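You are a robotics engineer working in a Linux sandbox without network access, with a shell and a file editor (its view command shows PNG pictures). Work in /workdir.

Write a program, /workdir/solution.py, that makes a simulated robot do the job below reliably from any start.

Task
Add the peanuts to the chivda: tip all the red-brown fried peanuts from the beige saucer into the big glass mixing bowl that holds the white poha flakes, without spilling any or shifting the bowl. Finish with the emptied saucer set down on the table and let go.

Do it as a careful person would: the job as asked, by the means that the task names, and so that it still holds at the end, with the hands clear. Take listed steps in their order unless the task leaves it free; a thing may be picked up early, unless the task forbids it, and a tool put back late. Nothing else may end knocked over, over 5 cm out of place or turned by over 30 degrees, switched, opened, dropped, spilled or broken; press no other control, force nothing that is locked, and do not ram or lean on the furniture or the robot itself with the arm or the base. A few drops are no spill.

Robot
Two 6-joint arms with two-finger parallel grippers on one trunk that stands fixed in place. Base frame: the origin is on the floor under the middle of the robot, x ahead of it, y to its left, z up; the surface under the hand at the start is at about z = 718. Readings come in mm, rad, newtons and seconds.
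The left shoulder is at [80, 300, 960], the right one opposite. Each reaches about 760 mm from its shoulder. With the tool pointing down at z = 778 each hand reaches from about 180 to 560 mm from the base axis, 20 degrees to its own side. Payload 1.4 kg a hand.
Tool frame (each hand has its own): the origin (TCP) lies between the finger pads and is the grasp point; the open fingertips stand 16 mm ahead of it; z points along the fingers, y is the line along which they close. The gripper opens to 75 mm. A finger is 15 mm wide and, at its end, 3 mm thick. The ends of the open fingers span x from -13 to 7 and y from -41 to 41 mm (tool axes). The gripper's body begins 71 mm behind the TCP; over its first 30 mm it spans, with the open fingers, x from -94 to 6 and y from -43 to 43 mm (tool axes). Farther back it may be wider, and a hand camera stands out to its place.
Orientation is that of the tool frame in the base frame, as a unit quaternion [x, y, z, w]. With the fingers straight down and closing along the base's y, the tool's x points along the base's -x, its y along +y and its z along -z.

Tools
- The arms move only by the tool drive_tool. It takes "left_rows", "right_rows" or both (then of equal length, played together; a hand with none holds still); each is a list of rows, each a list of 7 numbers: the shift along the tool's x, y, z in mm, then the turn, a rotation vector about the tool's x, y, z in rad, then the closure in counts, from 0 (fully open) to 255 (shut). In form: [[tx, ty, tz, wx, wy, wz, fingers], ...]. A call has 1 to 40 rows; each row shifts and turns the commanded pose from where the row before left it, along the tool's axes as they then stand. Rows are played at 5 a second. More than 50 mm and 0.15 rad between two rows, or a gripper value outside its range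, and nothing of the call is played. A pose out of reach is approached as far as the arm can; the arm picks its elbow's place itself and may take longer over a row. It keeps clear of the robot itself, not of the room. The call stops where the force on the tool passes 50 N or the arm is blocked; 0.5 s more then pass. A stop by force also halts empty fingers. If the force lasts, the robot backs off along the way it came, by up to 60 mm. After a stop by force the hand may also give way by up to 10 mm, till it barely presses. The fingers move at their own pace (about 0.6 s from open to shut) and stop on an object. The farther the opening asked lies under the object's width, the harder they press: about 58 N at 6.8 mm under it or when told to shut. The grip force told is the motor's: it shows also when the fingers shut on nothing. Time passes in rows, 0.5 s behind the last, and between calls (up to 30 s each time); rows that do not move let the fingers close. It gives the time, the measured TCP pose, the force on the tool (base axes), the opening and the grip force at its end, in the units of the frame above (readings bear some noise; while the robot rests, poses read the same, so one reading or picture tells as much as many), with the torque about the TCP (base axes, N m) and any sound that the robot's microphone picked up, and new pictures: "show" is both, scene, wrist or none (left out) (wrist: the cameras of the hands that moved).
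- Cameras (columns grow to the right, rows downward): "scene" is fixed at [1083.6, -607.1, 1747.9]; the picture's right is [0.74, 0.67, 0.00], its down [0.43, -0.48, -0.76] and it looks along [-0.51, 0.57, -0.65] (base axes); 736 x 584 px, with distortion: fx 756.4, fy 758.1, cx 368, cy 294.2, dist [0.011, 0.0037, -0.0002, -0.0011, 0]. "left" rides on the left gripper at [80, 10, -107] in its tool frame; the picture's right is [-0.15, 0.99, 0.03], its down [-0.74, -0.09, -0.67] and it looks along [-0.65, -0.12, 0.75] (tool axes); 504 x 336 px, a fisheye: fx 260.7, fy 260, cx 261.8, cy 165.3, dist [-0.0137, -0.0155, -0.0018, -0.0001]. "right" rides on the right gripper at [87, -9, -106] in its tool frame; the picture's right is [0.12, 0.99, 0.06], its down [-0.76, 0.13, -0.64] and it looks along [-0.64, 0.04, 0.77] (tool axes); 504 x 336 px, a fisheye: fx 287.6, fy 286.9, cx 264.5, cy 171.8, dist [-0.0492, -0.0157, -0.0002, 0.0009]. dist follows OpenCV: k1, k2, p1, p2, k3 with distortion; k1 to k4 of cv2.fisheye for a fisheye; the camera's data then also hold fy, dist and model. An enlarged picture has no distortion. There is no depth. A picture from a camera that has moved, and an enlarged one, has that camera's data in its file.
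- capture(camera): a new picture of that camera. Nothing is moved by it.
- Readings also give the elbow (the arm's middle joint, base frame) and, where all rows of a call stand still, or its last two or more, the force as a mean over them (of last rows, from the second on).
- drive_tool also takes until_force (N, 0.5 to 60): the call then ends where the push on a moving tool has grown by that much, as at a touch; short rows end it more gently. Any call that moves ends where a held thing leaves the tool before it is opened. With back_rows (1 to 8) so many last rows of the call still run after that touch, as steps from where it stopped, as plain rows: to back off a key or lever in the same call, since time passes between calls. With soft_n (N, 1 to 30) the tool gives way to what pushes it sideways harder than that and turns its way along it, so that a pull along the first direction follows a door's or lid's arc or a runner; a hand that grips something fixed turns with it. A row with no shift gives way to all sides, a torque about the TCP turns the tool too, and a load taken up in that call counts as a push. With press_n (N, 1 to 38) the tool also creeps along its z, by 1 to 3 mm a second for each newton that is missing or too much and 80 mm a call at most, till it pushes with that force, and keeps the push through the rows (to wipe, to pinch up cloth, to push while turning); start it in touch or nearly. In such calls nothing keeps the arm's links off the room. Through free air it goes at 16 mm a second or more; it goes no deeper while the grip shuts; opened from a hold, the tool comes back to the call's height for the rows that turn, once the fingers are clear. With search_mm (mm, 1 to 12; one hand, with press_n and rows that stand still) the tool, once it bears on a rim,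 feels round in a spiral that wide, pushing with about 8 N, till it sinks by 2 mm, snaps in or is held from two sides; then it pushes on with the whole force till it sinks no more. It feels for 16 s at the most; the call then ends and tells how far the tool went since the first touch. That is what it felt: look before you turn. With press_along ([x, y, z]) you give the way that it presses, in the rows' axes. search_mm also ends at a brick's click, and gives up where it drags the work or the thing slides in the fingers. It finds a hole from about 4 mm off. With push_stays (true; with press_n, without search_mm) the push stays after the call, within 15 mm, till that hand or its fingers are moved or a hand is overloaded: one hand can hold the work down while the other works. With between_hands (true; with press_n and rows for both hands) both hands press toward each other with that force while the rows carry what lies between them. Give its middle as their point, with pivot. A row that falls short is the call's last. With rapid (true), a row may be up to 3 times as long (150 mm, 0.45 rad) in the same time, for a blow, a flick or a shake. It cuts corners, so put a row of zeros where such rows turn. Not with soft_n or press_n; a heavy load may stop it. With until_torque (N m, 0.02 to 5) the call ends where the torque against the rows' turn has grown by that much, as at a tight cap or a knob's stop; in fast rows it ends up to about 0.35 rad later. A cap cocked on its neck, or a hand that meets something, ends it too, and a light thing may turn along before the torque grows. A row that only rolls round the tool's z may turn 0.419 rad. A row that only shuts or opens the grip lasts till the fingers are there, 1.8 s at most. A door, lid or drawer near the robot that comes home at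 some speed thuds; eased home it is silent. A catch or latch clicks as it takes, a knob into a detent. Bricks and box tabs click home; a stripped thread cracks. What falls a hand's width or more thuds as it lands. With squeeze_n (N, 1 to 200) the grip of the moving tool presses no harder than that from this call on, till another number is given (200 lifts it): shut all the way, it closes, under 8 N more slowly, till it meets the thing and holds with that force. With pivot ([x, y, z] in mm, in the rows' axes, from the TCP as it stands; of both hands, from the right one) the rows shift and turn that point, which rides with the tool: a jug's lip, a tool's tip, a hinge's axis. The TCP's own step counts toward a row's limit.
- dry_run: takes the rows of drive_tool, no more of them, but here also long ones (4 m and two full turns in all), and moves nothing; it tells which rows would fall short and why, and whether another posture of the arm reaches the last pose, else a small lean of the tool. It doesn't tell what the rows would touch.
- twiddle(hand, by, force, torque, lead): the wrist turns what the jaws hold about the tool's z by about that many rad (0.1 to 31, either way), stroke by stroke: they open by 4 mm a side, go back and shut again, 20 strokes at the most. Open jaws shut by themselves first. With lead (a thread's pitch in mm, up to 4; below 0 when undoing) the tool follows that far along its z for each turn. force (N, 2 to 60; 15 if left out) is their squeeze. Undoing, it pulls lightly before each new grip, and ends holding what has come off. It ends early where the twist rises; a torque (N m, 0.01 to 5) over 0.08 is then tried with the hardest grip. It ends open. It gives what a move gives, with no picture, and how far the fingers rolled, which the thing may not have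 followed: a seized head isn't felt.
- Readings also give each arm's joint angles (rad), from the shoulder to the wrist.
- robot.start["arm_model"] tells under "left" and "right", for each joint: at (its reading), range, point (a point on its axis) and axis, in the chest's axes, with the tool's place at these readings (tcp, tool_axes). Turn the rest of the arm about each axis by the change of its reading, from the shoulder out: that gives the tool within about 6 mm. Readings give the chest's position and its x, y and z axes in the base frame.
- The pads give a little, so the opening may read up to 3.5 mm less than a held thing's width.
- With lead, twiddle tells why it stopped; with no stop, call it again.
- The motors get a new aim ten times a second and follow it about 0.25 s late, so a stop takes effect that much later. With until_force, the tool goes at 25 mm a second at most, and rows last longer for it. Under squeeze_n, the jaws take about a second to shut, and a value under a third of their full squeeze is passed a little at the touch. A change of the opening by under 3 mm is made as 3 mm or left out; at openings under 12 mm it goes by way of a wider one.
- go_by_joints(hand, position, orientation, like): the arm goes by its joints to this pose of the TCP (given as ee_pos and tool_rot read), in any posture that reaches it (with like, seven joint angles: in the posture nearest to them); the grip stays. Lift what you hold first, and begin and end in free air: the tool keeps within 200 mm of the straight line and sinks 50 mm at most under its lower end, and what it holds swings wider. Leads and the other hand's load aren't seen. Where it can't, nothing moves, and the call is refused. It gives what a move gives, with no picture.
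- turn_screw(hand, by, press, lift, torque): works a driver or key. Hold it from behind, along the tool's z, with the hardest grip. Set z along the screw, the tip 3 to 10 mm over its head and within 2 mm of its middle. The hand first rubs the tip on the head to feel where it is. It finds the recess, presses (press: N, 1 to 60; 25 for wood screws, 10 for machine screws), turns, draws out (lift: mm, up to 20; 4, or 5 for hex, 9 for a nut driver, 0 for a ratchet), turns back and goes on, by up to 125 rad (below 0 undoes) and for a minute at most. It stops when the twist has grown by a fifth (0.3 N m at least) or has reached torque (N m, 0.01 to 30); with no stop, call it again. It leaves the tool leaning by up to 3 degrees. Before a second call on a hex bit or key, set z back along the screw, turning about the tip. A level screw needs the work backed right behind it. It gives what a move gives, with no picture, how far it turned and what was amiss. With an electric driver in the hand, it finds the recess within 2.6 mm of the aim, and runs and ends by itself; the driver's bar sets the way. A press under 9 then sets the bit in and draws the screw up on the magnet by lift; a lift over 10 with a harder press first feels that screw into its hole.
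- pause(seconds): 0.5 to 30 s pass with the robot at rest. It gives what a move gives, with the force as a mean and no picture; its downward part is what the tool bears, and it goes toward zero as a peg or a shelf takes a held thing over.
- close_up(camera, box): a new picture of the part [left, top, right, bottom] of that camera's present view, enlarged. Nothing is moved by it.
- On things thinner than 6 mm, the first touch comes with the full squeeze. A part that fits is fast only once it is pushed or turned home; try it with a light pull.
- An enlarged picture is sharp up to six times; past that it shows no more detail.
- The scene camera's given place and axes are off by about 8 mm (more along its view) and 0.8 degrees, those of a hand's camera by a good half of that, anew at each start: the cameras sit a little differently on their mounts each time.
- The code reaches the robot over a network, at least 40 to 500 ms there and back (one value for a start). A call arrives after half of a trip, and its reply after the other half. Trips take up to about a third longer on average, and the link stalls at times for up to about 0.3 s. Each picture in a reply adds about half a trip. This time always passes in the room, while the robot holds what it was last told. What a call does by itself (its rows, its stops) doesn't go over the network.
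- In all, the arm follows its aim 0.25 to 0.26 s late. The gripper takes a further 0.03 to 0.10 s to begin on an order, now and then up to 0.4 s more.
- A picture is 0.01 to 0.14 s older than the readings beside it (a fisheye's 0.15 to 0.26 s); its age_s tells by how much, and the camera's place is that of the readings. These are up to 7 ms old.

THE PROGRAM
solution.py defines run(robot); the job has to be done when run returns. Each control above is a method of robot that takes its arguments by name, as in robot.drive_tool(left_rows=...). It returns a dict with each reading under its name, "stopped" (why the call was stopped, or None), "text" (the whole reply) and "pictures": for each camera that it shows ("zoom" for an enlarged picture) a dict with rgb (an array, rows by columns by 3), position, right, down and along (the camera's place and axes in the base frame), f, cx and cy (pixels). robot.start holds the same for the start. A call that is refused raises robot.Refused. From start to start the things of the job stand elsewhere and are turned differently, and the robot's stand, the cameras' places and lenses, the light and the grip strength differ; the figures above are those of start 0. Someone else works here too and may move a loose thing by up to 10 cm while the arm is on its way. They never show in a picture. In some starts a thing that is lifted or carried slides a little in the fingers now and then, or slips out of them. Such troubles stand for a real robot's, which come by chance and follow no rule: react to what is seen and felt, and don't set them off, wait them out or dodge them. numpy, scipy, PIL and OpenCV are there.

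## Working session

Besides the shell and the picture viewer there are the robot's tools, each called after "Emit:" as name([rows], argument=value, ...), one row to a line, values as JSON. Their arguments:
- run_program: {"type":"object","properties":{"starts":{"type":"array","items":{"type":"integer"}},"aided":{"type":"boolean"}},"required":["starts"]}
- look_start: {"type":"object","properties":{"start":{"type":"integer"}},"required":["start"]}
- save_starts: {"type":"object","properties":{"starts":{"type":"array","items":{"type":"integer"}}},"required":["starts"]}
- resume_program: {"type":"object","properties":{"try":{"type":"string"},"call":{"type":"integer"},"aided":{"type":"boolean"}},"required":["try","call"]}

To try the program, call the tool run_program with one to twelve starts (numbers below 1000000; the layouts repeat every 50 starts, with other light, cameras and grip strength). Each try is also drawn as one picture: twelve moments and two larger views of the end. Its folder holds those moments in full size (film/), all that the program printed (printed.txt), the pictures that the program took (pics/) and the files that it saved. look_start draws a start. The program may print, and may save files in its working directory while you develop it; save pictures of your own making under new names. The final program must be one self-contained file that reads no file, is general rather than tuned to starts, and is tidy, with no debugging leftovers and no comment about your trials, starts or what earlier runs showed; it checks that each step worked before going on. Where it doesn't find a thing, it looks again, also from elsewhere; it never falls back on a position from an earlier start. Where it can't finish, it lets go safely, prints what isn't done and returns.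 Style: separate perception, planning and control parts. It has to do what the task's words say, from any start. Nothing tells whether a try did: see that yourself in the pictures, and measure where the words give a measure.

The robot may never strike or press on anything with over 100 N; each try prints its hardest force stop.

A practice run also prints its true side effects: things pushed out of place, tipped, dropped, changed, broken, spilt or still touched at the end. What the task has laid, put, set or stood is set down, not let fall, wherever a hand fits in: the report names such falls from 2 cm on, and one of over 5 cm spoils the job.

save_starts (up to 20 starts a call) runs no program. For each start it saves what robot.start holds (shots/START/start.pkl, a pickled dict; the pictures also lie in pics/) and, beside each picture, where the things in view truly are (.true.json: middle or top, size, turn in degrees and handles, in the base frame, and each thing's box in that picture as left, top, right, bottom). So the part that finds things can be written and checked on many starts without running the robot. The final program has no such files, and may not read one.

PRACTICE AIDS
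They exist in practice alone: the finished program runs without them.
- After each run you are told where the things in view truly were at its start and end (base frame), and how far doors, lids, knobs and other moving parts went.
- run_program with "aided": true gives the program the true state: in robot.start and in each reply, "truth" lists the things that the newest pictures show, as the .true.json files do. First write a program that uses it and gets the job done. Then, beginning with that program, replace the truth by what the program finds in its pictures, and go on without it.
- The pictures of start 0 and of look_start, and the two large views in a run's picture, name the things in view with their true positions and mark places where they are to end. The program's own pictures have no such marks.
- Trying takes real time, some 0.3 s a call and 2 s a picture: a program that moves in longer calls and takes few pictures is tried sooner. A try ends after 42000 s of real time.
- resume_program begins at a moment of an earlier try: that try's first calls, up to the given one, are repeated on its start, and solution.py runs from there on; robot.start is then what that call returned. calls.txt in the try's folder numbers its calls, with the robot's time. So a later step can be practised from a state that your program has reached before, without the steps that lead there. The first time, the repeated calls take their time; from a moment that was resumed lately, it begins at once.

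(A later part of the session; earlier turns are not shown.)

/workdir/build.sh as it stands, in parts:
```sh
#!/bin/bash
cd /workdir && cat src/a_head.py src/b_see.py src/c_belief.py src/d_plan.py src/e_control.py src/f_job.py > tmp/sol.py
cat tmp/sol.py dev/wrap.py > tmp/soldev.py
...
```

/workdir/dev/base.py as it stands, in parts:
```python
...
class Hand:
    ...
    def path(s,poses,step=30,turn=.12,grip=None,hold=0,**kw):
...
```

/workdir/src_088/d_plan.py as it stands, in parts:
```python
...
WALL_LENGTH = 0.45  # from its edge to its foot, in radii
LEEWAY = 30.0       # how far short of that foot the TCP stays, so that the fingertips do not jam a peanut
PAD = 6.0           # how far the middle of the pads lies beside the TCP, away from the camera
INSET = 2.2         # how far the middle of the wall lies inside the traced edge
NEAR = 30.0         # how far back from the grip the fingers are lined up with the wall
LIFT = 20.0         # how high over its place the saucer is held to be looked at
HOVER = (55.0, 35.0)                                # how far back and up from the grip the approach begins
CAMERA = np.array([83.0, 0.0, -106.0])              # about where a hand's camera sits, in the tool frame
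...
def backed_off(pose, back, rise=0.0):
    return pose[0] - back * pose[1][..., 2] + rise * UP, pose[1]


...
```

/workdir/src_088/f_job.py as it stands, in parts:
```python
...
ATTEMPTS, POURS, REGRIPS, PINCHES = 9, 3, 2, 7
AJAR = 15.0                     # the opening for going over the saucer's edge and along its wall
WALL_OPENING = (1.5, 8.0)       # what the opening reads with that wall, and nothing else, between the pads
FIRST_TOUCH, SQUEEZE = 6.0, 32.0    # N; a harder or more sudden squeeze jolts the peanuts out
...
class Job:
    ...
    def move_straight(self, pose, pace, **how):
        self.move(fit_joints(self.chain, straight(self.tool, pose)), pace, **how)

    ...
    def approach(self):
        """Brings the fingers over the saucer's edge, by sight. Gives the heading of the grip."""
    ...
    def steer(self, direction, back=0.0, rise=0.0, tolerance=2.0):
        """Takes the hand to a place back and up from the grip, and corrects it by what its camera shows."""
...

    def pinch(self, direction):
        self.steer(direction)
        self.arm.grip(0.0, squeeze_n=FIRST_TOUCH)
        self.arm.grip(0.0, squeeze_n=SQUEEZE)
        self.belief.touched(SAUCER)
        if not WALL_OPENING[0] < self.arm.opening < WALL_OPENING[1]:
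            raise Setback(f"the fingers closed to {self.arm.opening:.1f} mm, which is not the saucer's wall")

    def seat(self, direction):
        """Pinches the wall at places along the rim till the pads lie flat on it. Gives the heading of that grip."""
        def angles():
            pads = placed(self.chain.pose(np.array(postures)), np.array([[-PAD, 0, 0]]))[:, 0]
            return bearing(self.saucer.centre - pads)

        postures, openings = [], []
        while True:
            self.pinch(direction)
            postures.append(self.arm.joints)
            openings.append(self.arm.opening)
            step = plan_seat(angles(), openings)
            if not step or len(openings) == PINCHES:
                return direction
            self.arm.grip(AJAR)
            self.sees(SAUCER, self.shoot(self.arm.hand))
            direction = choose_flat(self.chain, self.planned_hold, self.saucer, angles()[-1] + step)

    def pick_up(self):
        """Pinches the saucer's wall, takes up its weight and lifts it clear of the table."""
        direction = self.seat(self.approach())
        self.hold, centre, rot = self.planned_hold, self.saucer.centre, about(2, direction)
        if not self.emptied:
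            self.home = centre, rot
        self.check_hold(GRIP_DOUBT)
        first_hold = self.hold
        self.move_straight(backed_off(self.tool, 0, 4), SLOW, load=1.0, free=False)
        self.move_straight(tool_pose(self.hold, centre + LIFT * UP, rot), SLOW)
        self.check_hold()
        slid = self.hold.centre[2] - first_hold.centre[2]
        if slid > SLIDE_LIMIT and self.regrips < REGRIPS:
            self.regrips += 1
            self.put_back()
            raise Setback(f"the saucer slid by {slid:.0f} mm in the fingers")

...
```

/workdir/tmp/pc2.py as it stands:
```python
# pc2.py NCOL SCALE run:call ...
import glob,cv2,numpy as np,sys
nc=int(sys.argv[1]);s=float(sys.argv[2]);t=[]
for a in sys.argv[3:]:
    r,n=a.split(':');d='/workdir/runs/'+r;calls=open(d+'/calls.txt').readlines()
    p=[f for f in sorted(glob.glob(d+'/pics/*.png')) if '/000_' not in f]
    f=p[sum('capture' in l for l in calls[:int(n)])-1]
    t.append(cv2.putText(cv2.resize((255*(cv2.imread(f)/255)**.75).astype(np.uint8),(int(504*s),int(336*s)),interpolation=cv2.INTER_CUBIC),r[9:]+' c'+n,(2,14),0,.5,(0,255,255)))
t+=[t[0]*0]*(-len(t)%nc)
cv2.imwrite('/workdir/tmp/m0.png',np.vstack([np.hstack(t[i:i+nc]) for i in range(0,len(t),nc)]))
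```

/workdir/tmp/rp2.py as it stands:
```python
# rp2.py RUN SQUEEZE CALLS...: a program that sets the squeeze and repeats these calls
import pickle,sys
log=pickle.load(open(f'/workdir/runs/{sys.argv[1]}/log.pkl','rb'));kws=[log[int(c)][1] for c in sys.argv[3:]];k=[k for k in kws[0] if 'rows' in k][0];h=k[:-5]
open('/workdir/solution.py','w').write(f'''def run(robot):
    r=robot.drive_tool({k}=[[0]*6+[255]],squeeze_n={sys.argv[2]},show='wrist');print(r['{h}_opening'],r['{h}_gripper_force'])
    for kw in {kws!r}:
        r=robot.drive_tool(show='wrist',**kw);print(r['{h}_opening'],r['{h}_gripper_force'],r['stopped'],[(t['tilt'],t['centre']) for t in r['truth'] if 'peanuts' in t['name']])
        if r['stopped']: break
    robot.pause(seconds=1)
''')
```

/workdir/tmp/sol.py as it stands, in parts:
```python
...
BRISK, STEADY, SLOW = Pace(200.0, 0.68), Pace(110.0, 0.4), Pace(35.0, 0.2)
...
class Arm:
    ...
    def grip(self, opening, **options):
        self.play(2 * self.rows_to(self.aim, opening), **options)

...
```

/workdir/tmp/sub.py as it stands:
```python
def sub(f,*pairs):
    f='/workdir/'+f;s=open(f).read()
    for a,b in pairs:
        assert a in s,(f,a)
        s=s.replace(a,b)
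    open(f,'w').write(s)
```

View /workdir/runs/088_start337/film.png

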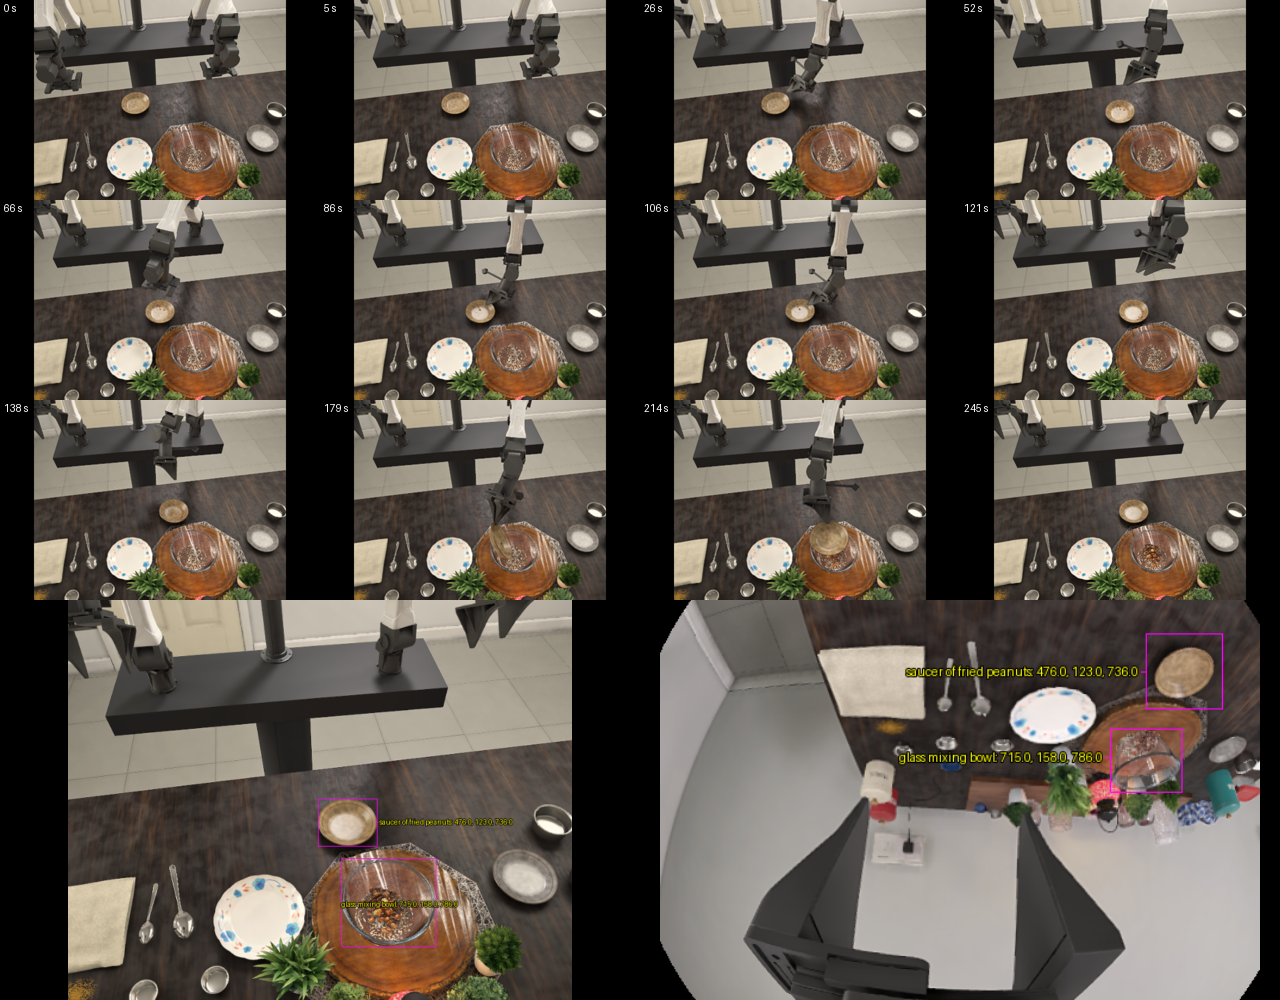

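```bash
cd /workdir && for s in 330 337; do echo == $s; awk '{printf "%s:%s%s ", $1,$2,substr($4,1,1)}' runs/088_start$s/calls.txt; echo; ls runs/088_start$s/pics | grep png | tr '\n' ' '; echo; done
```

```text
== 330
1:0.3c 2:5.1d 3:5.2c 4:9.3d 5:9.4c 6:12.8d 7:12.8c 8:14.6d 9:18.6d 10:20.3d 11:20.4c 12:24.2d 13:24.3c 14:27.1d 15:27.2c 16:28.7d 17:28.7c 18:30.4d 19:30.4c 20:32.6d 21:33.6d 22:34.7d 23:34.8c 24:36.7d 25:36.7c 26:38.9d 27:39.8d 28:39.9c 29:42.9d 30:45.0d 31:45.1c 32:49.4d 33:50.6d 34:54.3d 35:56.3d 36:57.7d 37:57.7c 38:58.4c 39:62.7d 40:62.8c 41:66.0d 42:66.0c 43:69.4d 44:74.2d 45:76.1d 46:76.2c 47:80.1d 48:80.2c 49:82.8d 50:82.9c 51:85.0d 52:86.0d 53:87.2d 54:87.2c 55:89.1d 56:89.1c 57:91.3d 58:92.2d 59:92.3c 60:95.2d 61:97.6d 62:97.6c 63:105.9d 64:106.0c 65:109.2d 66:109.2c 67:112.4d 68:112.5c 69:114.3d 70:114.5c 71:119.7d 72:119.7c 73:123.7d 74:123.7c 75:128.3d 76:128.3c 77:132.8d 78:132.9c 79:137.6d 80:137.7c 81:142.4d 82:144.5p 83:152.8d 84:152.9c 85:160.8d 86:160.9c 87:163.2d 88:166.0d 89:167.6d 90:171.3d 91:173.3d 92:174.7d 93:179.3d 94:179.3c 95:184.3d 
000_left.png 000_right.png 000_scene.png 001_scene.png 003_scene.png 005_right.png 008_right.png 013_right.png 016_right.png 018_right.png 020_right.png 023_right.png 027_right.png 030_right.png 033_right.png 037_right.png 045_scene.png 046_scene.png 048_right.png 051_right.png 056_right.png 059_right.png 061_right.png 066_right.png 068_right.png 072_right.png 076_right.png 079_right.png 081_right.png 084_right.png 086_right.png 089_right.png 091_right.png 094_right.png 096_right.png 099_right.png 104_right.png 106_right.png 116_right.png 
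== 337
1:0.1c 2:5.2d 3:5.3c 4:8.8d 5:8.9c 6:13.2d 7:13.3c 8:15.2d 9:20.1d 10:21.9d 11:22.1c 12:26.5d 13:26.6c 14:28.2d 15:28.4c 16:30.0d 17:30.1c 18:32.9d 19:33.0c 20:35.4d 21:36.4d 22:36.6c 23:39.6d 24:42.1d 25:42.2c 26:46.6d 27:47.9d 28:51.8d 29:53.8d 30:55.3d 31:55.4c 32:57.9d 33:58.0c 34:62.5d 35:62.6c 36:66.0d 37:66.2c 38:69.5d 39:74.3d 40:76.2d 41:76.4c 42:80.4d 43:80.5c 44:83.3d 45:83.5c 46:85.8d 47:86.8d 48:88.1d 49:88.2c 50:90.6d 51:90.7c 52:92.3d 53:92.5c 54:94.8d 55:95.8d 56:97.1d 57:97.2c 58:99.2d 59:99.3c 60:101.5d 61:103.0d 62:103.2c 63:106.3d 64:108.5d 65:108.7c 66:112.6d 67:113.8d 68:117.7d 69:119.7d 70:121.2d 71:121.3c 72:122.1c 73:126.4d 74:126.6c 75:129.5d 76:129.7c 77:133.0d 78:137.8d 79:139.7d 80:139.8c 81:143.8d 82:144.0c 83:145.6d 84:145.7c 85:148.5d 86:148.7c 87:151.0d 88:152.5d 89:152.7c 90:155.7d 91:158.0d 92:158.1c 93:164.3d 94:164.4c 95:167.6d 96:167.7c 97:170.9d 98:171.0c 99:172.8d 100:172.9c 101:178.6d 102:178.7c 103:183.8d 104:183.9c 105:188.6d 106:188.8c 107:193.4d 108:193.6c 109:197.8d 110:198.0c 111:203.2d 112:205.4p 113:214.1d 114:214.9d 115:215.0c 116:221.3d 117:221.4c 118:223.9d 119:226.8d 120:227.8d 121:231.7d 122:233.7d 123:235.2d 124:240.0d 125:240.2c 126:244.9d 
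000_left.png 000_right.png 000_scene.png 001_scene.png 004_scene.png 006_left.png 009_left.png 014_left.png 017_left.png 019_left.png 021_left.png 024_left.png 027_left.png 031_left.png 039_scene.png 041_scene.png 043_left.png 046_left.png 051_left.png 054_left.png 056_left.png 061_left.png 063_left.png 066_left.png 070_left.png 073_left.png 076_left.png 080_left.png 088_scene.png 089_scene.png 091_left.png 094_left.png 099_left.png 101_left.png 104_left.png 106_left.png 109_left.png 113_left.png 116_left.png 118_left.png 120_left.png 122_left.png 125_left.png 127_left.png 130_left.png 132_left.png 134_left.png 141_left.png 143_left.png 153_left.png 
```

```bash
cd /workdir && python3 tmp/pc2.py 3 1 088_start337:22 088_start337:25 088_start337:65 088_start337:91 088_start337:93 088_start330:31 088_start330:62 088_start330:64 088_start330:86
```

```text
(no output)
```

View /workdir/tmp/m0.png

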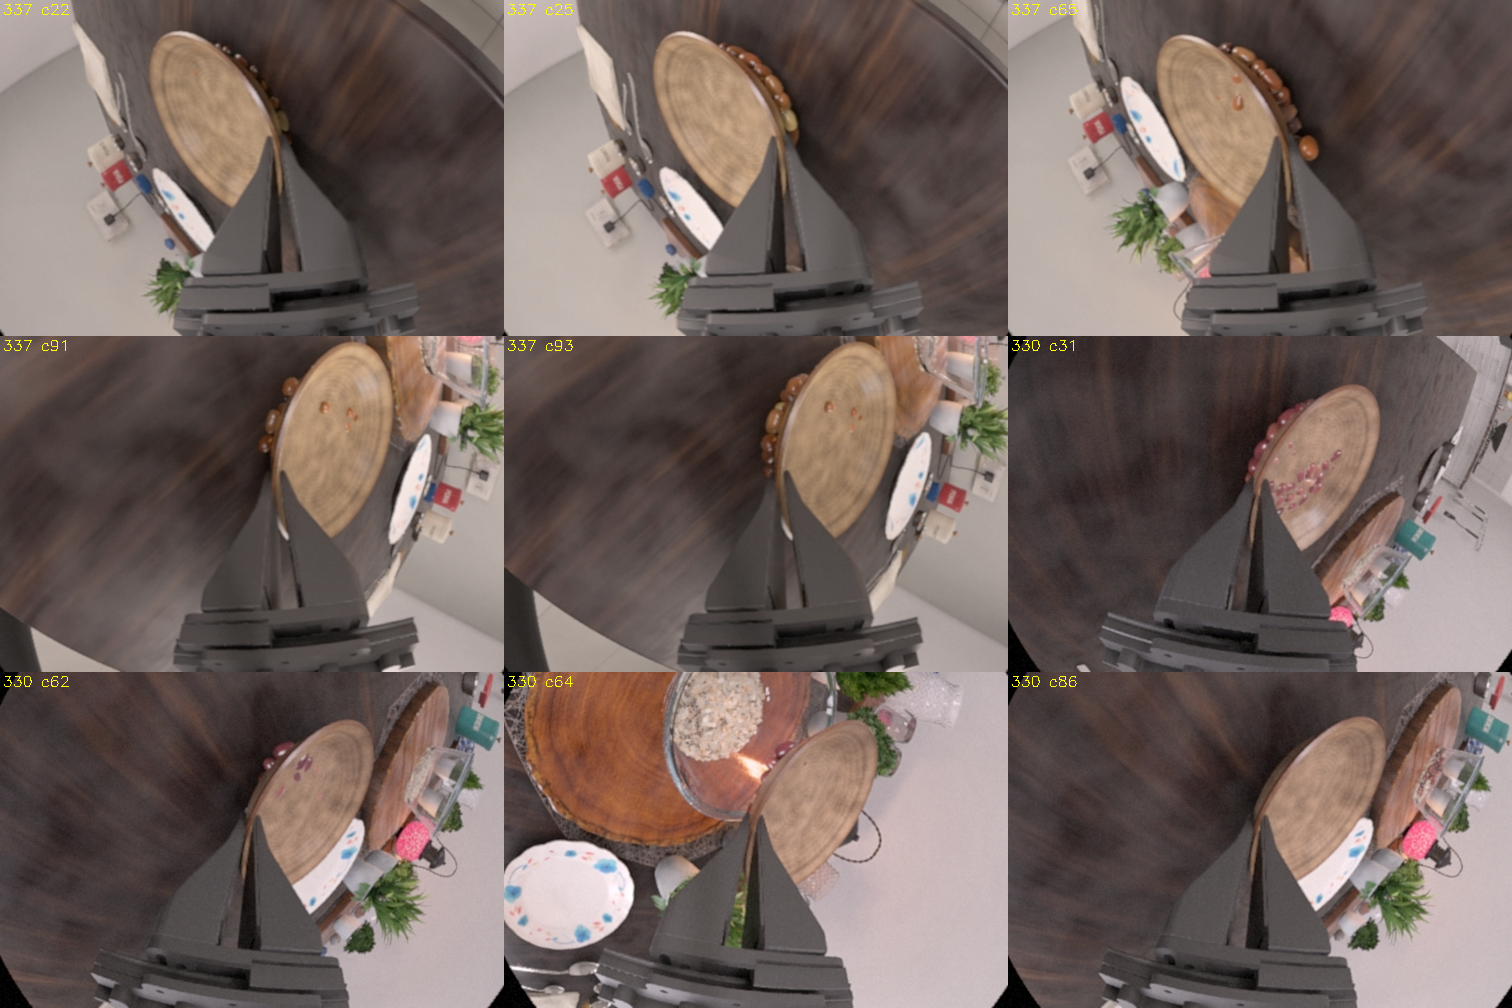

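```bash
cd /workdir && cat tmp/sub.py tmp/s2.py && python3 - <<'E'
import sys; sys.path.insert(0,'tmp')
from sub import sub
sub('src/d_plan.py',
("LEEWAY = 30.0       # how far short of that foot the TCP stays, so that the fingertips do not jam a peanut\n",
 "LEEWAY = 22.5       # how far short of that foot the TCP stays, so that the outer finger clears the table\n"
 "SHALLOW = 9.0       # how far back from the grip the fingers can shut without catching a peanut\n"),
("NEAR = 30.0 ","NEAR = 39.0 "),("HOVER = (55.0, 35.0) ","HOVER = (64.0, 35.0) "))
sub('src/f_job.py',
("AJAR = 15.0                     # the opening for going over the saucer's edge and along its wall\n",
 "AJAR = 15.0                     # the opening for going over the saucer's edge and along its wall\n"
 "SLACK = 3.6                     # the play for sliding down that wall, too little for a peanut to get in\n"),
("""    def pinch(self, direction):
        self.steer(direction)
        self.arm.grip""","""    def pinch(self):
        self.arm.grip"""),
("""            self.pinch(direction)
""","""            self.steer(direction, SHALLOW)
            self.pinch()
"""),
("""    def pick_up(self):
""",'''    def deepen(self):
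        """Slides the nearly shut fingers down the wall, under the peanuts, and pinches it there."""
        self.arm.grip(self.arm.opening + SLACK)
        self.move_straight(backed_off(self.tool, -SHALLOW), SLOW, free=False)
        self.pinch()

    def pick_up(self):
'''),
("""        direction = self.seat(self.approach())
""","""        direction = self.seat(self.approach())
        self.deepen()
"""))
E
./build.sh
```

```text
def sub(f,*pairs):
    f='/workdir/'+f;s=open(f).read()
    for a,b in pairs:
        assert a in s,(f,a)
        s=s.replace(a,b)
    open(f,'w').write(s)
import sys,re,glob
for d in sys.argv[1:]:
  for f in sorted(glob.glob(f'/workdir/runs/{d}*/printed.txt')):
    t=open(f).read();L=t.split('\n');num=lambda s:[float(x) for x in s.split()]
    H=[l for l in L if '] hold ' in l]
    P=[(num(m[1]),float(m[2]),float(m[3]),float(re.search(r'tilt (\S+)',l)[1])) for l in H for m in [re.search(r'lip \[(.*?)\] gap (\S+) hand (\S+)',l)] if m]
    Q=[p[0] for p in P if p[3]>50]
    print('*',f.split('/')[-2][9:],*[a[0]+b for a,b in re.findall(r'== approach (\w+) (-?1)',t)],t.split()[-1],[l[9:100] for l in L if re.search('Setback|Error|Not done|Stopp',l)] or '','' if 'Done' in t else 'NOT DONE','A',*[x[:3] for x in re.findall(r'peanut area (\S+)',t)],'seat',*re.findall(r'\] seat (\S+)',t),'| b',*['%.0f'%num(re.search(r'bite \[(.*?)\]',l)[1])[0] for l in H], '| gap %d %d lip %s'%(min(p[1] for p in P),min(p[2] for p in P),max(Q,key=lambda q:q[0]**2+q[1]**2)) if Q else '')
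```

Emit:
run_program(starts=[330,337,314,235,326], aided=true)

```text
start 330: the program ran to its end; ended at 197 s after 105 calls; force stops 0; side effects: spilled 12 ml or g; spilled 12 ml, and the words allow no drop; something was spilt; picture: runs/089_start330/film.png
truly, at the start (base frame, mm): saucer of fried peanuts middle [347.0, -120.0, 729.0], turned -179.0 degrees; glass mixing bowl middle [673.0, 118.0, 779.0], turned -132.0 degrees; teaspoon middle [534.0, -369.0, 723.0], turned -14.0 degrees; saucer of chana dal middle [530.0, 403.0, 726.0], turned -58.0 degrees; spoon middle [570.0, -310.0, 724.0], turned 2.0 degrees; napkin middle [533.0, -500.0, 718.0], its own corners [[443.0, -399.0, 716.0], [442.0, -405.0, 718.0], [449.0, -403.0, 719.0], [453.0, -401.0, 720.0]], 26% lying open; flowered plate middle [594.0, -146.0, 727.0], turned -65.0 degrees; steel snack bowl middle [524.0, 554.0, 736.0], turned -116.0 degrees; salt cup middle [682.0, -370.0, 727.0], turned -118.0 degrees; turmeric cup middle [678.0, -455.0, 727.0], turned -52.0 degrees; round wooden board middle [652.0, 109.0, 728.0], turned -93.0 degrees; steel snack bowl middle [679.0, 500.0, 736.0], turned -40.0 degrees; openwork place mat middle [672.0, 110.0, 717.0], turned -93.0 degrees; kitchen scale tare button middle [507.0, 652.0, 734.0], slid to -0.0 (shut 0.0, open 2.0); artificial fir tree middle [775.0, 252.0, 792.0], turned -93.0 degrees; artificial spider plant middle [745.0, -95.0, 809.0], turned -93.0 degrees
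truly, at the end (base frame, mm): saucer of fried peanuts middle [362.0, -155.0, 729.0], turned -173.0 degrees; glass mixing bowl middle [673.0, 118.0, 779.0], turned -132.0 degrees; saucer of chana dal middle [530.0, 403.0, 726.0], turned -58.0 degrees
truly, parts that move: kitchen scale tare button slides from 0 (shut) to 2 (open) mm: -0 at the start, -0 to -0 on the way, -0 at the end
                                                                                                                                                                                                                                                                                                                                                                                                                                                                                                                                                                                                                                                                                                                                                                                                                                                                                                                                                                                                                                                                                                                                                                                                                                                                                                                                                                                                                                                                                                                                                                                                                                                                                                                                                                                                                                                                                                                                                                                                                                                                                     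                                                                                                                                                                                                                                                                                                                                                                                                                                                                                                     end 196.6

start 337: the program ran to its end; ended at 137 s after 63 calls; force stops 0; side effects: none; picture: runs/089_start337/film.png
truly, at the start (base frame, mm): saucer of fried peanuts middle [405.0, -47.0, 736.0], turned 157.0 degrees; glass mixing bowl middle [715.0, 158.0, 786.0], turned -110.0 degrees; spoon middle [616.0, -249.0, 730.0], turned 15.0 degrees; teaspoon middle [637.0, -304.0, 729.0], turned -2.0 degrees; napkin middle [647.0, -442.0, 724.0], its own corners [[548.0, -349.0, 723.0], [548.0, -355.0, 724.0], [555.0, -353.0, 725.0], [558.0, -350.0, 726.0]], 26% lying open; saucer of chana dal middle [659.0, 473.0, 733.0], turned -70.0 degrees; steel snack bowl middle [540.0, 585.0, 742.0], turned -99.0 degrees; round wooden board middle [713.0, 177.0, 734.0], turned -88.0 degrees; flowered plate middle [677.0, -83.0, 734.0], turned -60.0 degrees; openwork place mat middle [733.0, 180.0, 723.0], turned -88.0 degrees; kitchen scale tare button middle [528.0, 695.0, 740.0], slid to -0.0 (shut 0.0, open 2.0); salt cup middle [803.0, -292.0, 733.0], turned -46.0 degrees; steel snack bowl middle [685.0, 606.0, 742.0], turned -88.0 degrees; artificial fir tree middle [823.0, 331.0, 799.0], turned -88.0 degrees; chilli cup middle [794.0, -167.0, 733.0], turned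 -96.0 degrees
truly, at the end (base frame, mm): saucer of fried peanuts middle [404.0, -42.0, 736.0], turned 152.0 degrees; glass mixing bowl middle [715.0, 158.0, 786.0], turned -110.0 degrees
truly, parts that move: kitchen scale tare button slides from 0 (shut) to 2 (open) mm: -0 at the start, -0 to -0 on the way, -0 at the end
                                                                                                                                                                                                                                                                                                                                                                                                                                                                                                                                                                                                                                                                                                                                                                                                                                                                                                                                                                                                                                                                                                                                                                                                                                                                                                                                                                                                                                                                                                                                                                                                                                                                                                                                                                                                                                                                                                                                                                                                                                                                                                                                                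                                                                                                                                                                                                                                                                                                                                                                                                                                          end 136.9

start 314: the program ran to its end; ended at 174 s after 97 calls; force stops 0; side effects: none; picture: runs/089_start314/film.png
truly, at the start (base frame, mm): saucer of fried peanuts middle [302.0, -230.0, 803.0], turned -165.0 degrees; glass mixing bowl middle [714.0, 61.0, 858.0], turned -73.0 degrees; spoon middle [529.0, -337.0, 797.0], turned 0.0 degrees; saucer of chana dal middle [556.0, 406.0, 800.0], turned -35.0 degrees; teaspoon middle [586.0, -423.0, 795.0], turned -14.0 degrees; flowered plate middle [624.0, -183.0, 801.0], turned -65.0 degrees; steel snack bowl middle [540.0, 554.0, 810.0], turned -92.0 degrees; napkin middle [557.0, -571.0, 790.0], its own corners [[458.0, -460.0, 789.0], [457.0, -467.0, 790.0], [465.0, -465.0, 791.0], [469.0, -463.0, 793.0]], 26% lying open; salt cup middle [714.0, -363.0, 800.0], turned -86.0 degrees; round wooden board middle [688.0, 97.0, 801.0], turned -93.0 degrees; openwork place mat middle [710.0, 98.0, 789.0], turned -93.0 degrees; turmeric cup middle [737.0, -474.0, 800.0], turned -130.0 degrees; chilli cup middle [795.0, -272.0, 800.0], turned -99.0 degrees; artificial spider plant middle [790.0, -127.0, 894.0], turned -93.0 degrees; kitchen scale tare button middle [557.0, 686.0, 808.0], slid to -0.0 (shut 0.0, open 2.0); artificial fir tree middle [823.0, 254.0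, 875.0], turned -93.0 degrees
truly, at the end (base frame, mm): saucer of fried peanuts middle [304.0, -233.0, 803.0], turned -167.0 degrees; glass mixing bowl middle [714.0, 61.0, 858.0], turned -73.0 degrees
truly, parts that move: kitchen scale tare button slides from 0 (shut) to 2 (open) mm: -0 at the start, -0 to -0 on the way, -0 at the end
                                                                                                                                                                                                                                                                                                                                                                                                                                                                                                                                                                                                                                                                                                                                                                                                                                                                                                                                                                                                                                                                                                                                                                                                                                                                                                                                                                                                                                                                                                                                                                                                                                                                                                                                                                                                                                                                                                                                                                                                                                                                                                                                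                                                                                                                                                                                                                                                                                                                                                                                                                                                          end 174.1

start 235: the program ran to its end; ended at 151 s after 62 calls; force stops 0; side effects: none; picture: runs/089_start235/film.png
truly, at the start (base frame, mm): saucer of fried peanuts middle [408.0, -58.0, 709.0], turned -144.0 degrees; glass mixing bowl middle [728.0, 13.0, 757.0], turned -65.0 degrees; spoon middle [548.0, -374.0, 704.0], turned -1.0 degrees; steel snack bowl middle [561.0, 422.0, 715.0], turned -68.0 degrees; saucer of chana dal middle [613.0, 287.0, 706.0], turned -91.0 degrees; flowered plate middle [642.0, -227.0, 707.0], turned -66.0 degrees; teaspoon middle [596.0, -436.0, 703.0], turned -16.0 degrees; kitchen scale tare button middle [596.0, 546.0, 713.0], slid to -0.0 (shut 0.0, open 2.0); napkin middle [577.0, -571.0, 697.0], its own corners [[491.0, -471.0, 696.0], [490.0, -477.0, 697.0], [497.0, -475.0, 698.0], [500.0, -473.0, 700.0]], 26% lying open; steel snack bowl middle [752.0, 415.0, 715.0], turned -123.0 degrees; artificial spider plant middle [791.0, -180.0, 788.0], turned -94.0 degrees; salt cup middle [742.0, -469.0, 706.0], turned -74.0 degrees; sugar cup middle [781.0, -383.0, 708.0], turned -108.0 degrees; turmeric cup middle [710.0, -559.0, 706.0], turned -41.0 degrees; chilli cup middle [805.0, -304.0, 706.0], turned -83.0 degrees; kitchen scale middle [676.0, 595.0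, 704.0], turned -91.0 degrees
truly, at the end (base frame, mm): saucer of fried peanuts middle [405.0, -48.0, 709.0], turned -148.0 degrees; glass mixing bowl middle [728.0, 13.0, 757.0], turned -65.0 degrees
truly, parts that move: kitchen scale tare button slides from 0 (shut) to 2 (open) mm: -0 at the start, -0 to -0 on the way, -0 at the end
                                                                                                                                                                                                                                                                                                                                                                                                                                                                                                                                                                                                                                                                                                                                                                                                                                                                                                                                                                                                                                                                                                                                                                                                                                                                                                                                                                                                                                                                                                                                                                                                                                                                                                                                                                                                                                                                                                                                                                                                                                                                                                                                 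                                                                                                                                                                                                                                                                                                                                                                                                                                                         end 150.8

start 326: the program ran to its end; ended at 167 s after 86 calls; force stops 0; side effects: none; picture: runs/089_start326/film.png
truly, at the start (base frame, mm): saucer of fried peanuts middle [391.0, -52.0, 828.0], turned 135.0 degrees; glass mixing bowl middle [757.0, 130.0, 884.0], turned -22.0 degrees; saucer of chana dal middle [563.0, 430.0, 825.0], turned -109.0 degrees; spoon middle [641.0, -329.0, 823.0], turned 41.0 degrees; teaspoon middle [681.0, -405.0, 821.0], turned 13.0 degrees; steel snack bowl middle [556.0, 603.0, 835.0], turned -121.0 degrees; flowered plate middle [711.0, -141.0, 825.0], turned -56.0 degrees; round wooden board middle [727.0, 146.0, 827.0], turned -84.0 degrees; openwork place mat middle [749.0, 152.0, 814.0], turned -84.0 degrees; steel snack bowl middle [676.0, 571.0, 835.0], turned -64.0 degrees; napkin middle [710.0, -535.0, 815.0], its own corners [[594.0, -442.0, 814.0], [595.0, -449.0, 815.0], [602.0, -446.0, 816.0], [605.0, -443.0, 817.0]], 26% lying open; kitchen scale tare button middle [499.0, 705.0, 833.0], slid to -0.0 (shut 0.0, open 2.0); artificial fir tree middle [834.0, 324.0, 899.0], turned -84.0 degrees
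truly, at the end (base frame, mm): saucer of fried peanuts middle [392.0, -49.0, 828.0], turned 139.0 degrees; glass mixing bowl middle [757.0, 130.0, 884.0], turned -22.0 degrees; saucer of chana dal middle [563.0, 430.0, 825.0], turned -109.0 degrees; spoon middle [641.0, -329.0, 823.0], turned 41.0 degrees
truly, parts that move: kitchen scale tare button slides from 0 (shut) to 2 (open) mm: -0 at the start, -0 to -0 on the way, -0 at the end
                                                                                                                                                                                                                                                                                                                                                                                                                                                                                                                                                                                                                                                                                                                                                                                                                                                                                                                                                                                                                                                                                                                                                                                                                                                                                                                                                                                                                                                                                                                                                                                                                                                                                                                                                                                                                                                                                                                                                                                                                             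                                                                                                                                                                                                                                                                                                                                                                                                                                                                                                                                                             end 166.8
```

```bash
cd /workdir && python3 tmp/s2.py 089; for s in 330 337 314 235 326; do echo == $s; grep -E "\] (grip|hold|seat)|Setback" runs/089_start$s/printed.txt | cut -c1-150 | grep -B4 -A2 -m1 hold; done; grep -B3 -A2 Setback runs/089_start330/printed.txt | cut -c1-220
```

```text
* 235 l-1 150.8   A 0.0 0.0 seat 4.2 | b 3 1 -1 -1 -1 -4 -1 -1 -1 -1 -4 -1 -6 | gap 24 52 lip [-10.0, -11.0, 6.0]
* 314 l-1 174.1   A 0.0 0.0 seat 5.3 5.2 5.7 4.3 | b 8 8 7 5 6 6 6 6 6 7 4 5 4 | gap 27 48 lip [-17.0, -1.0, 3.0]
* 326 l-1 166.8   A 0.0 0.0 seat 5.5 4.9 5.5 4.3 | b 11 11 11 12 10 10 10 8 8 8 9 9 9 | gap 25 40 lip [-14.0, -4.0, 4.0]
* 330 r1 r1 196.6 ['the right arm was stopped: stopped in row 15 (right hand): the held thing left the tool; th']  A 0.0 0.0 seat 4.2 4.8 4.9 3.6 | b 5 5 -3 -3 -3 -4 -4 -4 -4 -6 -6 -5 -5 -5 -5 | gap 23 46 lip [-9.0, 6.0, 9.0]
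* 337 l-1 136.9   A 0.0 0.0 seat 3.4 | b 3 3 -1 -1 -1 -1 -1 -1 -1 -4 -4 -3 -5 | gap 27 46 lip [-15.0, -3.0, 6.0]
== 330
[ 23  34.4] seat 4.2 step 0.0 off -2.2
[ 24  35.4] grip 7.800000000000001 8.2 0.0
[ 26  38.8] grip 0.0 4.9 6.9
[ 27  39.8] grip 0.0 4.6 30.7
[ 28  39.8] hold bite [ 5.  -0.3] cx -7.1 rot [-1.   0.1  0.1] op 4.6 tilt 0.6 true 1 err [-1.5  3.6  0.1] 
[ 31  44.9] hold bite [ 5.  -0.3] cx -7.1 rot [-1.   0.1  0.1] op 4.6 tilt 0.7 true 1 err [-0.3  2.9  1.2] 
Setback: the right arm was stopped: stopped in row 15 (right hand): the held thing left the tool; the commanded pose is now the measured one
== 337
[ 21  36.4] seat 3.4 step 0.0 off -1.2
[ 22  37.9] grip 7.0 6.9 0.0
[ 24  41.5] grip 0.0 3.8 6.4
[ 25  42.6] grip 0.0 3.6 31.1
[ 26  42.6] hold bite [2.9 1.4] cx -0.5 rot [ 1.6  1.3 -1.3] op 3.6 tilt 3.2 true 4 err [ 0.2  1.8 -1.5] 
[ 29  48.1] hold bite [2.9 1.4] cx -0.5 rot [ 1.6  1.3 -1.3] op 3.6 tilt 0.5 true 1 err [3.3 2.5 0.2] 
[ 31  56.0] hold bite [-0.8  2.1] cx -1.4 rot [ 1.9  1.5 -1.5] op 3.6 tilt 0.5 true 1 err [6.4 4.2 0.1] lip [ 92. -20.  64.] gap 36 hand 46
== 314
[ 53  71.8] seat 4.3 step 0.0 off 1.1
[ 54  72.7] grip 7.9 8.5 0.0
[ 56  76.2] grip 0.0 5.6 7.3
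[ 57  77.2] grip 0.0 5.3 30.0
[ 58  77.2] hold bite [8.  1.8] cx -4.0 rot [ 3.5  3.3 -3.3] op 5.3 tilt 4.9 true 4 err [ -4.1  -2.8 -13.2] 
[ 61  82.2] hold bite [8.  1.8] cx -4.0 rot [ 3.5  3.3 -3.3] op 5.3 tilt 1.0 true 1 err [ -3.8  -3.4 -12.5] 
[ 64  92.1] hold bite [7. 2.] cx -3.3 rot [ 3.   3.4 -3.4] op 4.9 tilt 0.5 true 1 err [ 3.5  6.6 -9.5] lip [ 77. -41.  71.] gap 40 hand 48
== 235
[ 21  40.7] seat 4.2 step 0.0 off 4.4
[ 22  42.0] grip 7.800000000000001 8.4 0.1
[ 24  46.0] grip 0.0 4.8 7.1
[ 25  47.3] grip 0.0 4.2 30.0
[ 26  47.3] hold bite [ 3.1 -0.7] cx -6.1 rot [ 2.1  0.6 -0.6] op 4.2 tilt 1.9 true 1 err [-1.2 -1.9 -4.8] 
[ 29  53.2] hold bite [ 1.4 -0.7] cx -5.5 rot [ 2.1  0.4 -0.4] op 4.2 tilt 1.1 true 1 err [ 1.  -4.3 -4.1] 
[ 31  61.2] hold bite [-1.  -0.4] cx -5.3 rot [ 2.5  1.8 -1.8] op 4.0 tilt 1.7 true 2 err [ 9.5  3.  -4.7] lip [97.  9. 69.] gap 43 hand 52
== 326
[ 45  67.6] seat 4.3 step 0.0 off 1.4
[ 46  69.1] grip 7.9 8.7 0.1
[ 48  72.8] grip 0.0 5.5 6.8
[ 49  73.9] grip 0.0 5.2 31.0
[ 50  73.9] hold bite [10.8  0.9] cx -6.3 rot [ 2.7  2.2 -2.2] op 5.2 tilt 3.4 true 3 err [-7.1 -1.5 -5.1] 
[ 53  79.3] hold bite [10.8  0.9] cx -6.3 rot [ 2.7  2.2 -2.2] op 5.2 tilt 0.4 true 0 err [-6.8 -1.9 -4.9] 
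[ 55  87.6] hold bite [10.8  0.9] cx -6.3 rot [ 2.7  2.2 -2.2] op 5.2 tilt 0.4 true 1 err [-0.1  5.9 -5.3] lip [33. 20. 67.] gap 36 hand 40
[ 30  44.9] move r err [-3.3 -0.  -1.7] dq [0.2 0.  0.4 0.1 0.4 0.1] q [ -1.  33. 137.  -2. -44.  15.] W 2.86 f [1.0, 0.4, -6.5] op 4.6
[ 31  44.9] hold bite [ 5.  -0.3] cx -7.1 rot [-1.   0.1  0.1] op 4.6 tilt 0.7 true 1 err [-0.3  2.9  1.2] 
[ 31  44.9] == line_up right 1 zero [ 0.2 -0.4 -0.1  1.1  1.1  1.8] cam [-3.7 -0.4  0.8] F [ 1.5 -1.2  0.1 -2.9  1.3  2.5]
Setback: the right arm was stopped: stopped in row 15 (right hand): the held thing left the tool; the commanded pose is now the measured one
[ 32  48.9] == let_go right 1 zero [ 0.2 -0.4 -0.1  1.1  1.1  1.8] cam [-3.7 -0.4  0.8] F [ 1.5 -1.2  0.1 -2.9  1.3  2.5]
[ 33  50.1] grip 15.0 15.0 0.1
```

```bash
cd /workdir && grep -E "\] (grip|hold|seat|move|sees)|Setback" runs/089_start330/printed.txt | cut -c1-170 | awk -F'[][ ]+' '($2>=17&&$2<=28)||($2>=50&&$2<=74)'; grep -E "\] (grip|hold|seat|move|sees)|Setback" runs/089_start337/printed.txt | cut -c1-170 | awk -F'[][ ]+' '($2>=16&&$2<=28)'
```

```text
[ 17  27.0] sees saucer right True [ 344.9 -121.3  743.5] r 67.4 [-2.1 -1.3  0.5] (0.82 0.98 d0 s0.1) (0.82 0.98 d60 s0.0)
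[ 18  29.7] move r err [ 1.9 -1.6  1.2] dq [-0.3 -0.2 -0.3  0.5 -0.1 -0.7] q [ -3.  37. 136.  -4. -46.  13.] W 2.40 f [-1.8, 0.4, 3.2] op 14.8
[ 19  29.7] sees saucer right True [ 344.2 -120.6  743.4] r 67.4 [-2.8 -0.6  0.4] (0.82 1.00 d0 s4.0) (0.82 1.00 d60 s1.1)
[ 20  31.2] move r err [ 1.4 -0.2  0. ] dq [-0.2  0.1 -0.1 -0.4 -0.4 -0.4] q [ -2.  37. 136.  -5. -46.  13.] W 2.40 f [0.0, -0.4, 1.2] op 14.8
[ 21  31.2] sees saucer right True [ 344.1 -120.2  743.3] r 67.4 [-2.9 -0.2  0.3] (0.82 1.00 d0 s1.6) (0.82 1.00 d60 s0.5)
[ 22  33.5] grip 0.0 4.6 8.0
[ 23  34.4] grip 0.0 4.2 30.8
[ 23  34.4] seat 4.2 step 0.0 off -2.2
[ 24  35.4] grip 7.800000000000001 8.2 0.0
[ 25  37.1] move r err [0.4 0.4 0.6] dq [ 0.1 -0.1 -0.2  0.3  0.   0. ] q [ -0.  39. 136.  -7. -45.  15.] W 2.40 f [-0.8, -0.7, 1.8] op 8.2
[ 26  38.8] grip 0.0 4.9 6.9
[ 27  39.8] grip 0.0 4.6 30.7
[ 28  39.8] hold bite [ 5.  -0.3] cx -7.1 rot [-1.   0.1  0.1] op 4.6 tilt 0.6 true 1 err [-1.5  3.6  0.1] 
[ 50  81.7] sees saucer right True [ 361.  -151.9  743. ] r 67.5 [-3.   0.1  0. ] (0.81 1.00 d0 s4.0) (0.81 1.00 d60 s0.8)
[ 51  83.9] grip 0.0 5.1 8.0
[ 52  84.9] grip 0.0 4.8 30.7
[ 52  84.9] seat 4.8 step -4.9 off -6.2
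[ 53  86.1] grip 15.0 14.8 0.0
[ 54  86.1] sees saucer right True [ 361.3 -151.4  742.9] r 67.5 [-2.7  0.6 -0.1] (0.81 0.99 d0 s0.8) (0.81 0.99 d60 s0.7)
[ 55  88.4] move r err [-0.8  0.3  0.4] dq [-0.   0.1 -0.2  0.7 -0.3 -0.4] q [ -8.  36. 142. -14. -44.  21.] W 2.87 f [1.3, -1.1, -1.6] op 14.8
[ 56  88.4] sees saucer right True [ 361.5 -151.2  743.1] r 67.5 [-2.5  0.8  0.1] (0.82 1.00 d0 s0.5) (0.82 1.00 d60 s0.3)
[ 57  90.6] grip 0.0 5.1 7.7
[ 58  91.6] grip 0.0 4.9 31.2
[ 58  91.6] seat 4.9 step -9.4 off 8.2
[ 59  92.7] grip 15.0 15.0 0.2
[ 60  92.7] sees saucer right True [ 360.9 -150.2  743.1] r 67.5 [-2.1  1.8  0.1] (0.82 1.00 d0 s0.4) (0.82 1.00 d60 s0.2)
[ 61  96.2] move r err [0.6 0.3 0.2] dq [ 0.  -0.2  0.3 -0.7  0.   0.4] q [ -7.  40. 129.   6. -46.   4.] W 2.87 f [-1.9, 0.9, 2.1] op 15.0
[ 62  96.2] sees saucer right True [ 361.1 -150.   743.1] r 67.5 [-1.9  2.   0.1] (0.79 0.97 d0 s0.3) (0.79 0.97 d60 s0.2)
[ 63  98.5] grip 0.0 3.8 6.9
[ 64  99.4] grip 0.0 3.6 31.6
[ 64  99.4] seat 3.6 step 0.0 off 0.6
[ 65 100.4] grip 7.2 7.2 0.1
[ 66 102.2] move r err [ 4.1 -3.2  4.8] dq [-0.6 -1.   0.   0.2 -0.1  0.1] q [ -7.  40. 128.   4. -46.   6.] W 2.87 f [-1.4, -2.8, 5.3] op 7.2
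[ 67 103.8] grip 0.0 4.2 6.9
[ 68 104.8] grip 0.0 4.0 31.2
[ 69 104.8] hold bite [-3.  2.] cx 1.5 rot [-2.9  2.   2. ] op 4.0 tilt 3.4 true 3 err [-1.8  3.8 -0.2] 
[ 70 107.8] move r err [-1.2  0.5 -2. ] dq [ 0.2  0.2  0.2 -0.4  0.4  0.1] q [ -6.  40. 129.   5. -46.   6.] W 2.87 f [2.7, -1.9, -4.2] op 4.0
[ 71 110.0] move r err [-0.9 -1.2 -3.5] dq [-0.1  0.5  0.1 -0.5  0.4  0. ] q [ -7.  34. 129.   9. -43.   5.] W 3.22 f [2.9, 0.4, -5.1] op 4.0
[ 72 110.0] hold bite [-3.  2.] cx 1.5 rot [-2.9  2.   2. ] op 4.0 tilt 0.4 true 2 err [-1.4  2.7  0.4] 
[ 73 118.7] move r err [-0.9 -0.8  4.3] dq [ 0.  -0.6  0.2  0.4  0.2 -0.3] q [29. 62. 45. 30.  3. 88.] W 3.30 f [-3.4, -3.6, -3.1] op 4.0
[ 74 118.7] hold bite [-3.  2.] cx 1.5 rot [-2.9  2.   2. ] op 4.0 tilt 0.3 true 2 err [1.6 4.4 5.1] lip [33. 19. 66.] gap 38 hand 50
[ 74 118.7] sees bowl right True [672.1 119.  820.2] r 82.1 [-0.9  1.  -0.8] (0.36 1.00 d0 s4.3) (0.36 1.00 d60 s4.3)
[ 16  29.9] move l err [ 0.6 -0.7  0.4] dq [-0.1  0.  -0.1 -0.2 -0.1  0. ] q [-29.  36. 135. -30.  22. -65.] W 2.40 f [-1.2, -0.3, 1.7] op 15.3
[ 17  29.9] sees saucer left True [407.2 -45.6 746.6] r 67.0 [ 2.2  1.4 -2.4] (0.86 0.99 d0 s0.2) (0.86 0.99 d60 s0.1)
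[ 18  32.9] move l err [ 0.1  0.3 -0.2] dq [ 0.1  0.1 -0.1  0.1  0.2  0.3] q [-30.  42. 130. -32.  21. -66.] W 2.40 f [-1.3, 1.3, 2.2] op 15.3
[ 19  32.9] sees saucer left True [407.  -45.9 745.7] r 67.1 [ 2.   1.1 -3.3] (0.81 0.97 d0 s0.9) (0.81 0.97 d60 s0.3)
[ 20  35.3] grip 0.0 3.6 7.6
[ 21  36.4] grip 0.0 3.4 30.2
[ 21  36.4] seat 3.4 step 0.0 off -1.2
[ 22  37.9] grip 7.0 6.9 0.0
[ 23  39.8] move l err [ 3.2 -1.2  4.2] dq [ 0.2 -0.3 -0.  -0.6  0.4  0.1] q [-31.  44. 128. -33.  21. -67.] W 2.40 f [-2.2, 1.4, 3.7] op 7.0
[ 24  41.5] grip 0.0 3.8 6.4
[ 25  42.6] grip 0.0 3.6 31.1
[ 26  42.6] hold bite [2.9 1.4] cx -0.5 rot [ 1.6  1.3 -1.3] op 3.6 tilt 3.2 true 4 err [ 0.2  1.8 -1.5] 
[ 27  45.8] move l err [-1.  -0.2 -1.7] dq [-0.1  0.2 -0.1  0.2 -0.1 -0.1] q [-31.  44. 128. -33.  20. -67.] W 2.40 f [3.4, -1.4, -5.9] op 3.6
[ 28  48.1] move l err [ 0.2 -0.5 -0.3] dq [ 0.   0.2  0.2 -0.9  0.2 -0.2] q [-31.  39. 129. -26.  19. -65.] W 1.78 f [2.2, -1.6, -5.1] op 3.6
```

```bash
cd /workdir && python3 tmp/rp2.py 089_start330 200 32
```

```text
(no output)
```

Emit:
resume_program(try="089_start330", call=31, aided=true)

```text
start 330: the program ran to its end; ended at 51 s after 3 calls; force stops 0; side effects: spilled 10 ml or g; spilled 10 ml, and the words allow no drop; something was spilt; picture: runs/090_start330/film.png
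truly, at the start (base frame, mm): saucer of fried peanuts middle [347.0, -120.0, 729.0], turned -179.0 degrees; glass mixing bowl middle [673.0, 118.0, 779.0], turned -132.0 degrees; teaspoon middle [534.0, -369.0, 723.0], turned -14.0 degrees; saucer of chana dal middle [530.0, 403.0, 726.0], turned -58.0 degrees; spoon middle [570.0, -310.0, 724.0], turned 2.0 degrees; napkin middle [533.0, -500.0, 718.0], its own corners [[443.0, -399.0, 716.0], [442.0, -405.0, 718.0], [449.0, -403.0, 719.0], [453.0, -401.0, 720.0]], 26% lying open; flowered plate middle [594.0, -146.0, 727.0], turned -65.0 degrees; steel snack bowl middle [524.0, 554.0, 736.0], turned -116.0 degrees; salt cup middle [682.0, -370.0, 727.0], turned -118.0 degrees; turmeric cup middle [678.0, -455.0, 727.0], turned -52.0 degrees; round wooden board middle [652.0, 109.0, 728.0], turned -93.0 degrees; steel snack bowl middle [679.0, 500.0, 736.0], turned -40.0 degrees; openwork place mat middle [672.0, 110.0, 717.0], turned -93.0 degrees; kitchen scale tare button middle [507.0, 652.0, 734.0], slid to -0.0 (shut 0.0, open 2.0); artificial fir tree middle [775.0, 252.0, 792.0], turned -93.0 degrees; artificial spider plant middle [745.0, -95.0, 809.0], turned -93.0 degrees
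truly, at the end (base frame, mm): saucer of fried peanuts middle [367.0, -144.0, 729.0], turned 177.0 degrees; glass mixing bowl middle [673.0, 118.0, 779.0], turned -132.0 degrees; flowered plate middle [594.0, -146.0, 727.0], turned -65.0 degrees; spoon middle [570.0, -310.0, 724.0], turned 2.0 degrees; teaspoon middle [534.0, -369.0, 723.0], turned -14.0 degrees; artificial spider plant middle [745.0, -95.0, 809.0], turned -93.0 degrees; round wooden board middle [652.0, 109.0, 728.0], turned -93.0 degrees; openwork place mat middle [672.0, 110.0, 717.0], turned -93.0 degrees; salt cup middle [682.0, -370.0, 727.0], turned -118.0 degrees; napkin middle [533.0, -500.0, 718.0], its own corners [[443.0, -399.0, 716.0], [442.0, -405.0, 718.0], [449.0, -403.0, 719.0], [453.0, -401.0, 720.0]], 26% lying open; saucer of chana dal middle [530.0, 403.0, 726.0], turned -58.0 degrees; chilli cup middle [791.0, -248.0, 727.0], turned -142.0 degrees
truly, parts that move: kitchen scale tare button slides from 0 (shut) to 2 (open) mm: -0 at the start, -0 to -0 on the way, -0 at the end
4.6 54.1
0.0 42.0 stopped in row 15 (right hand): the held thing left the tool; the commanded pose is now the measured one [(0, [367.0, -144.0, 729.0])]
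```

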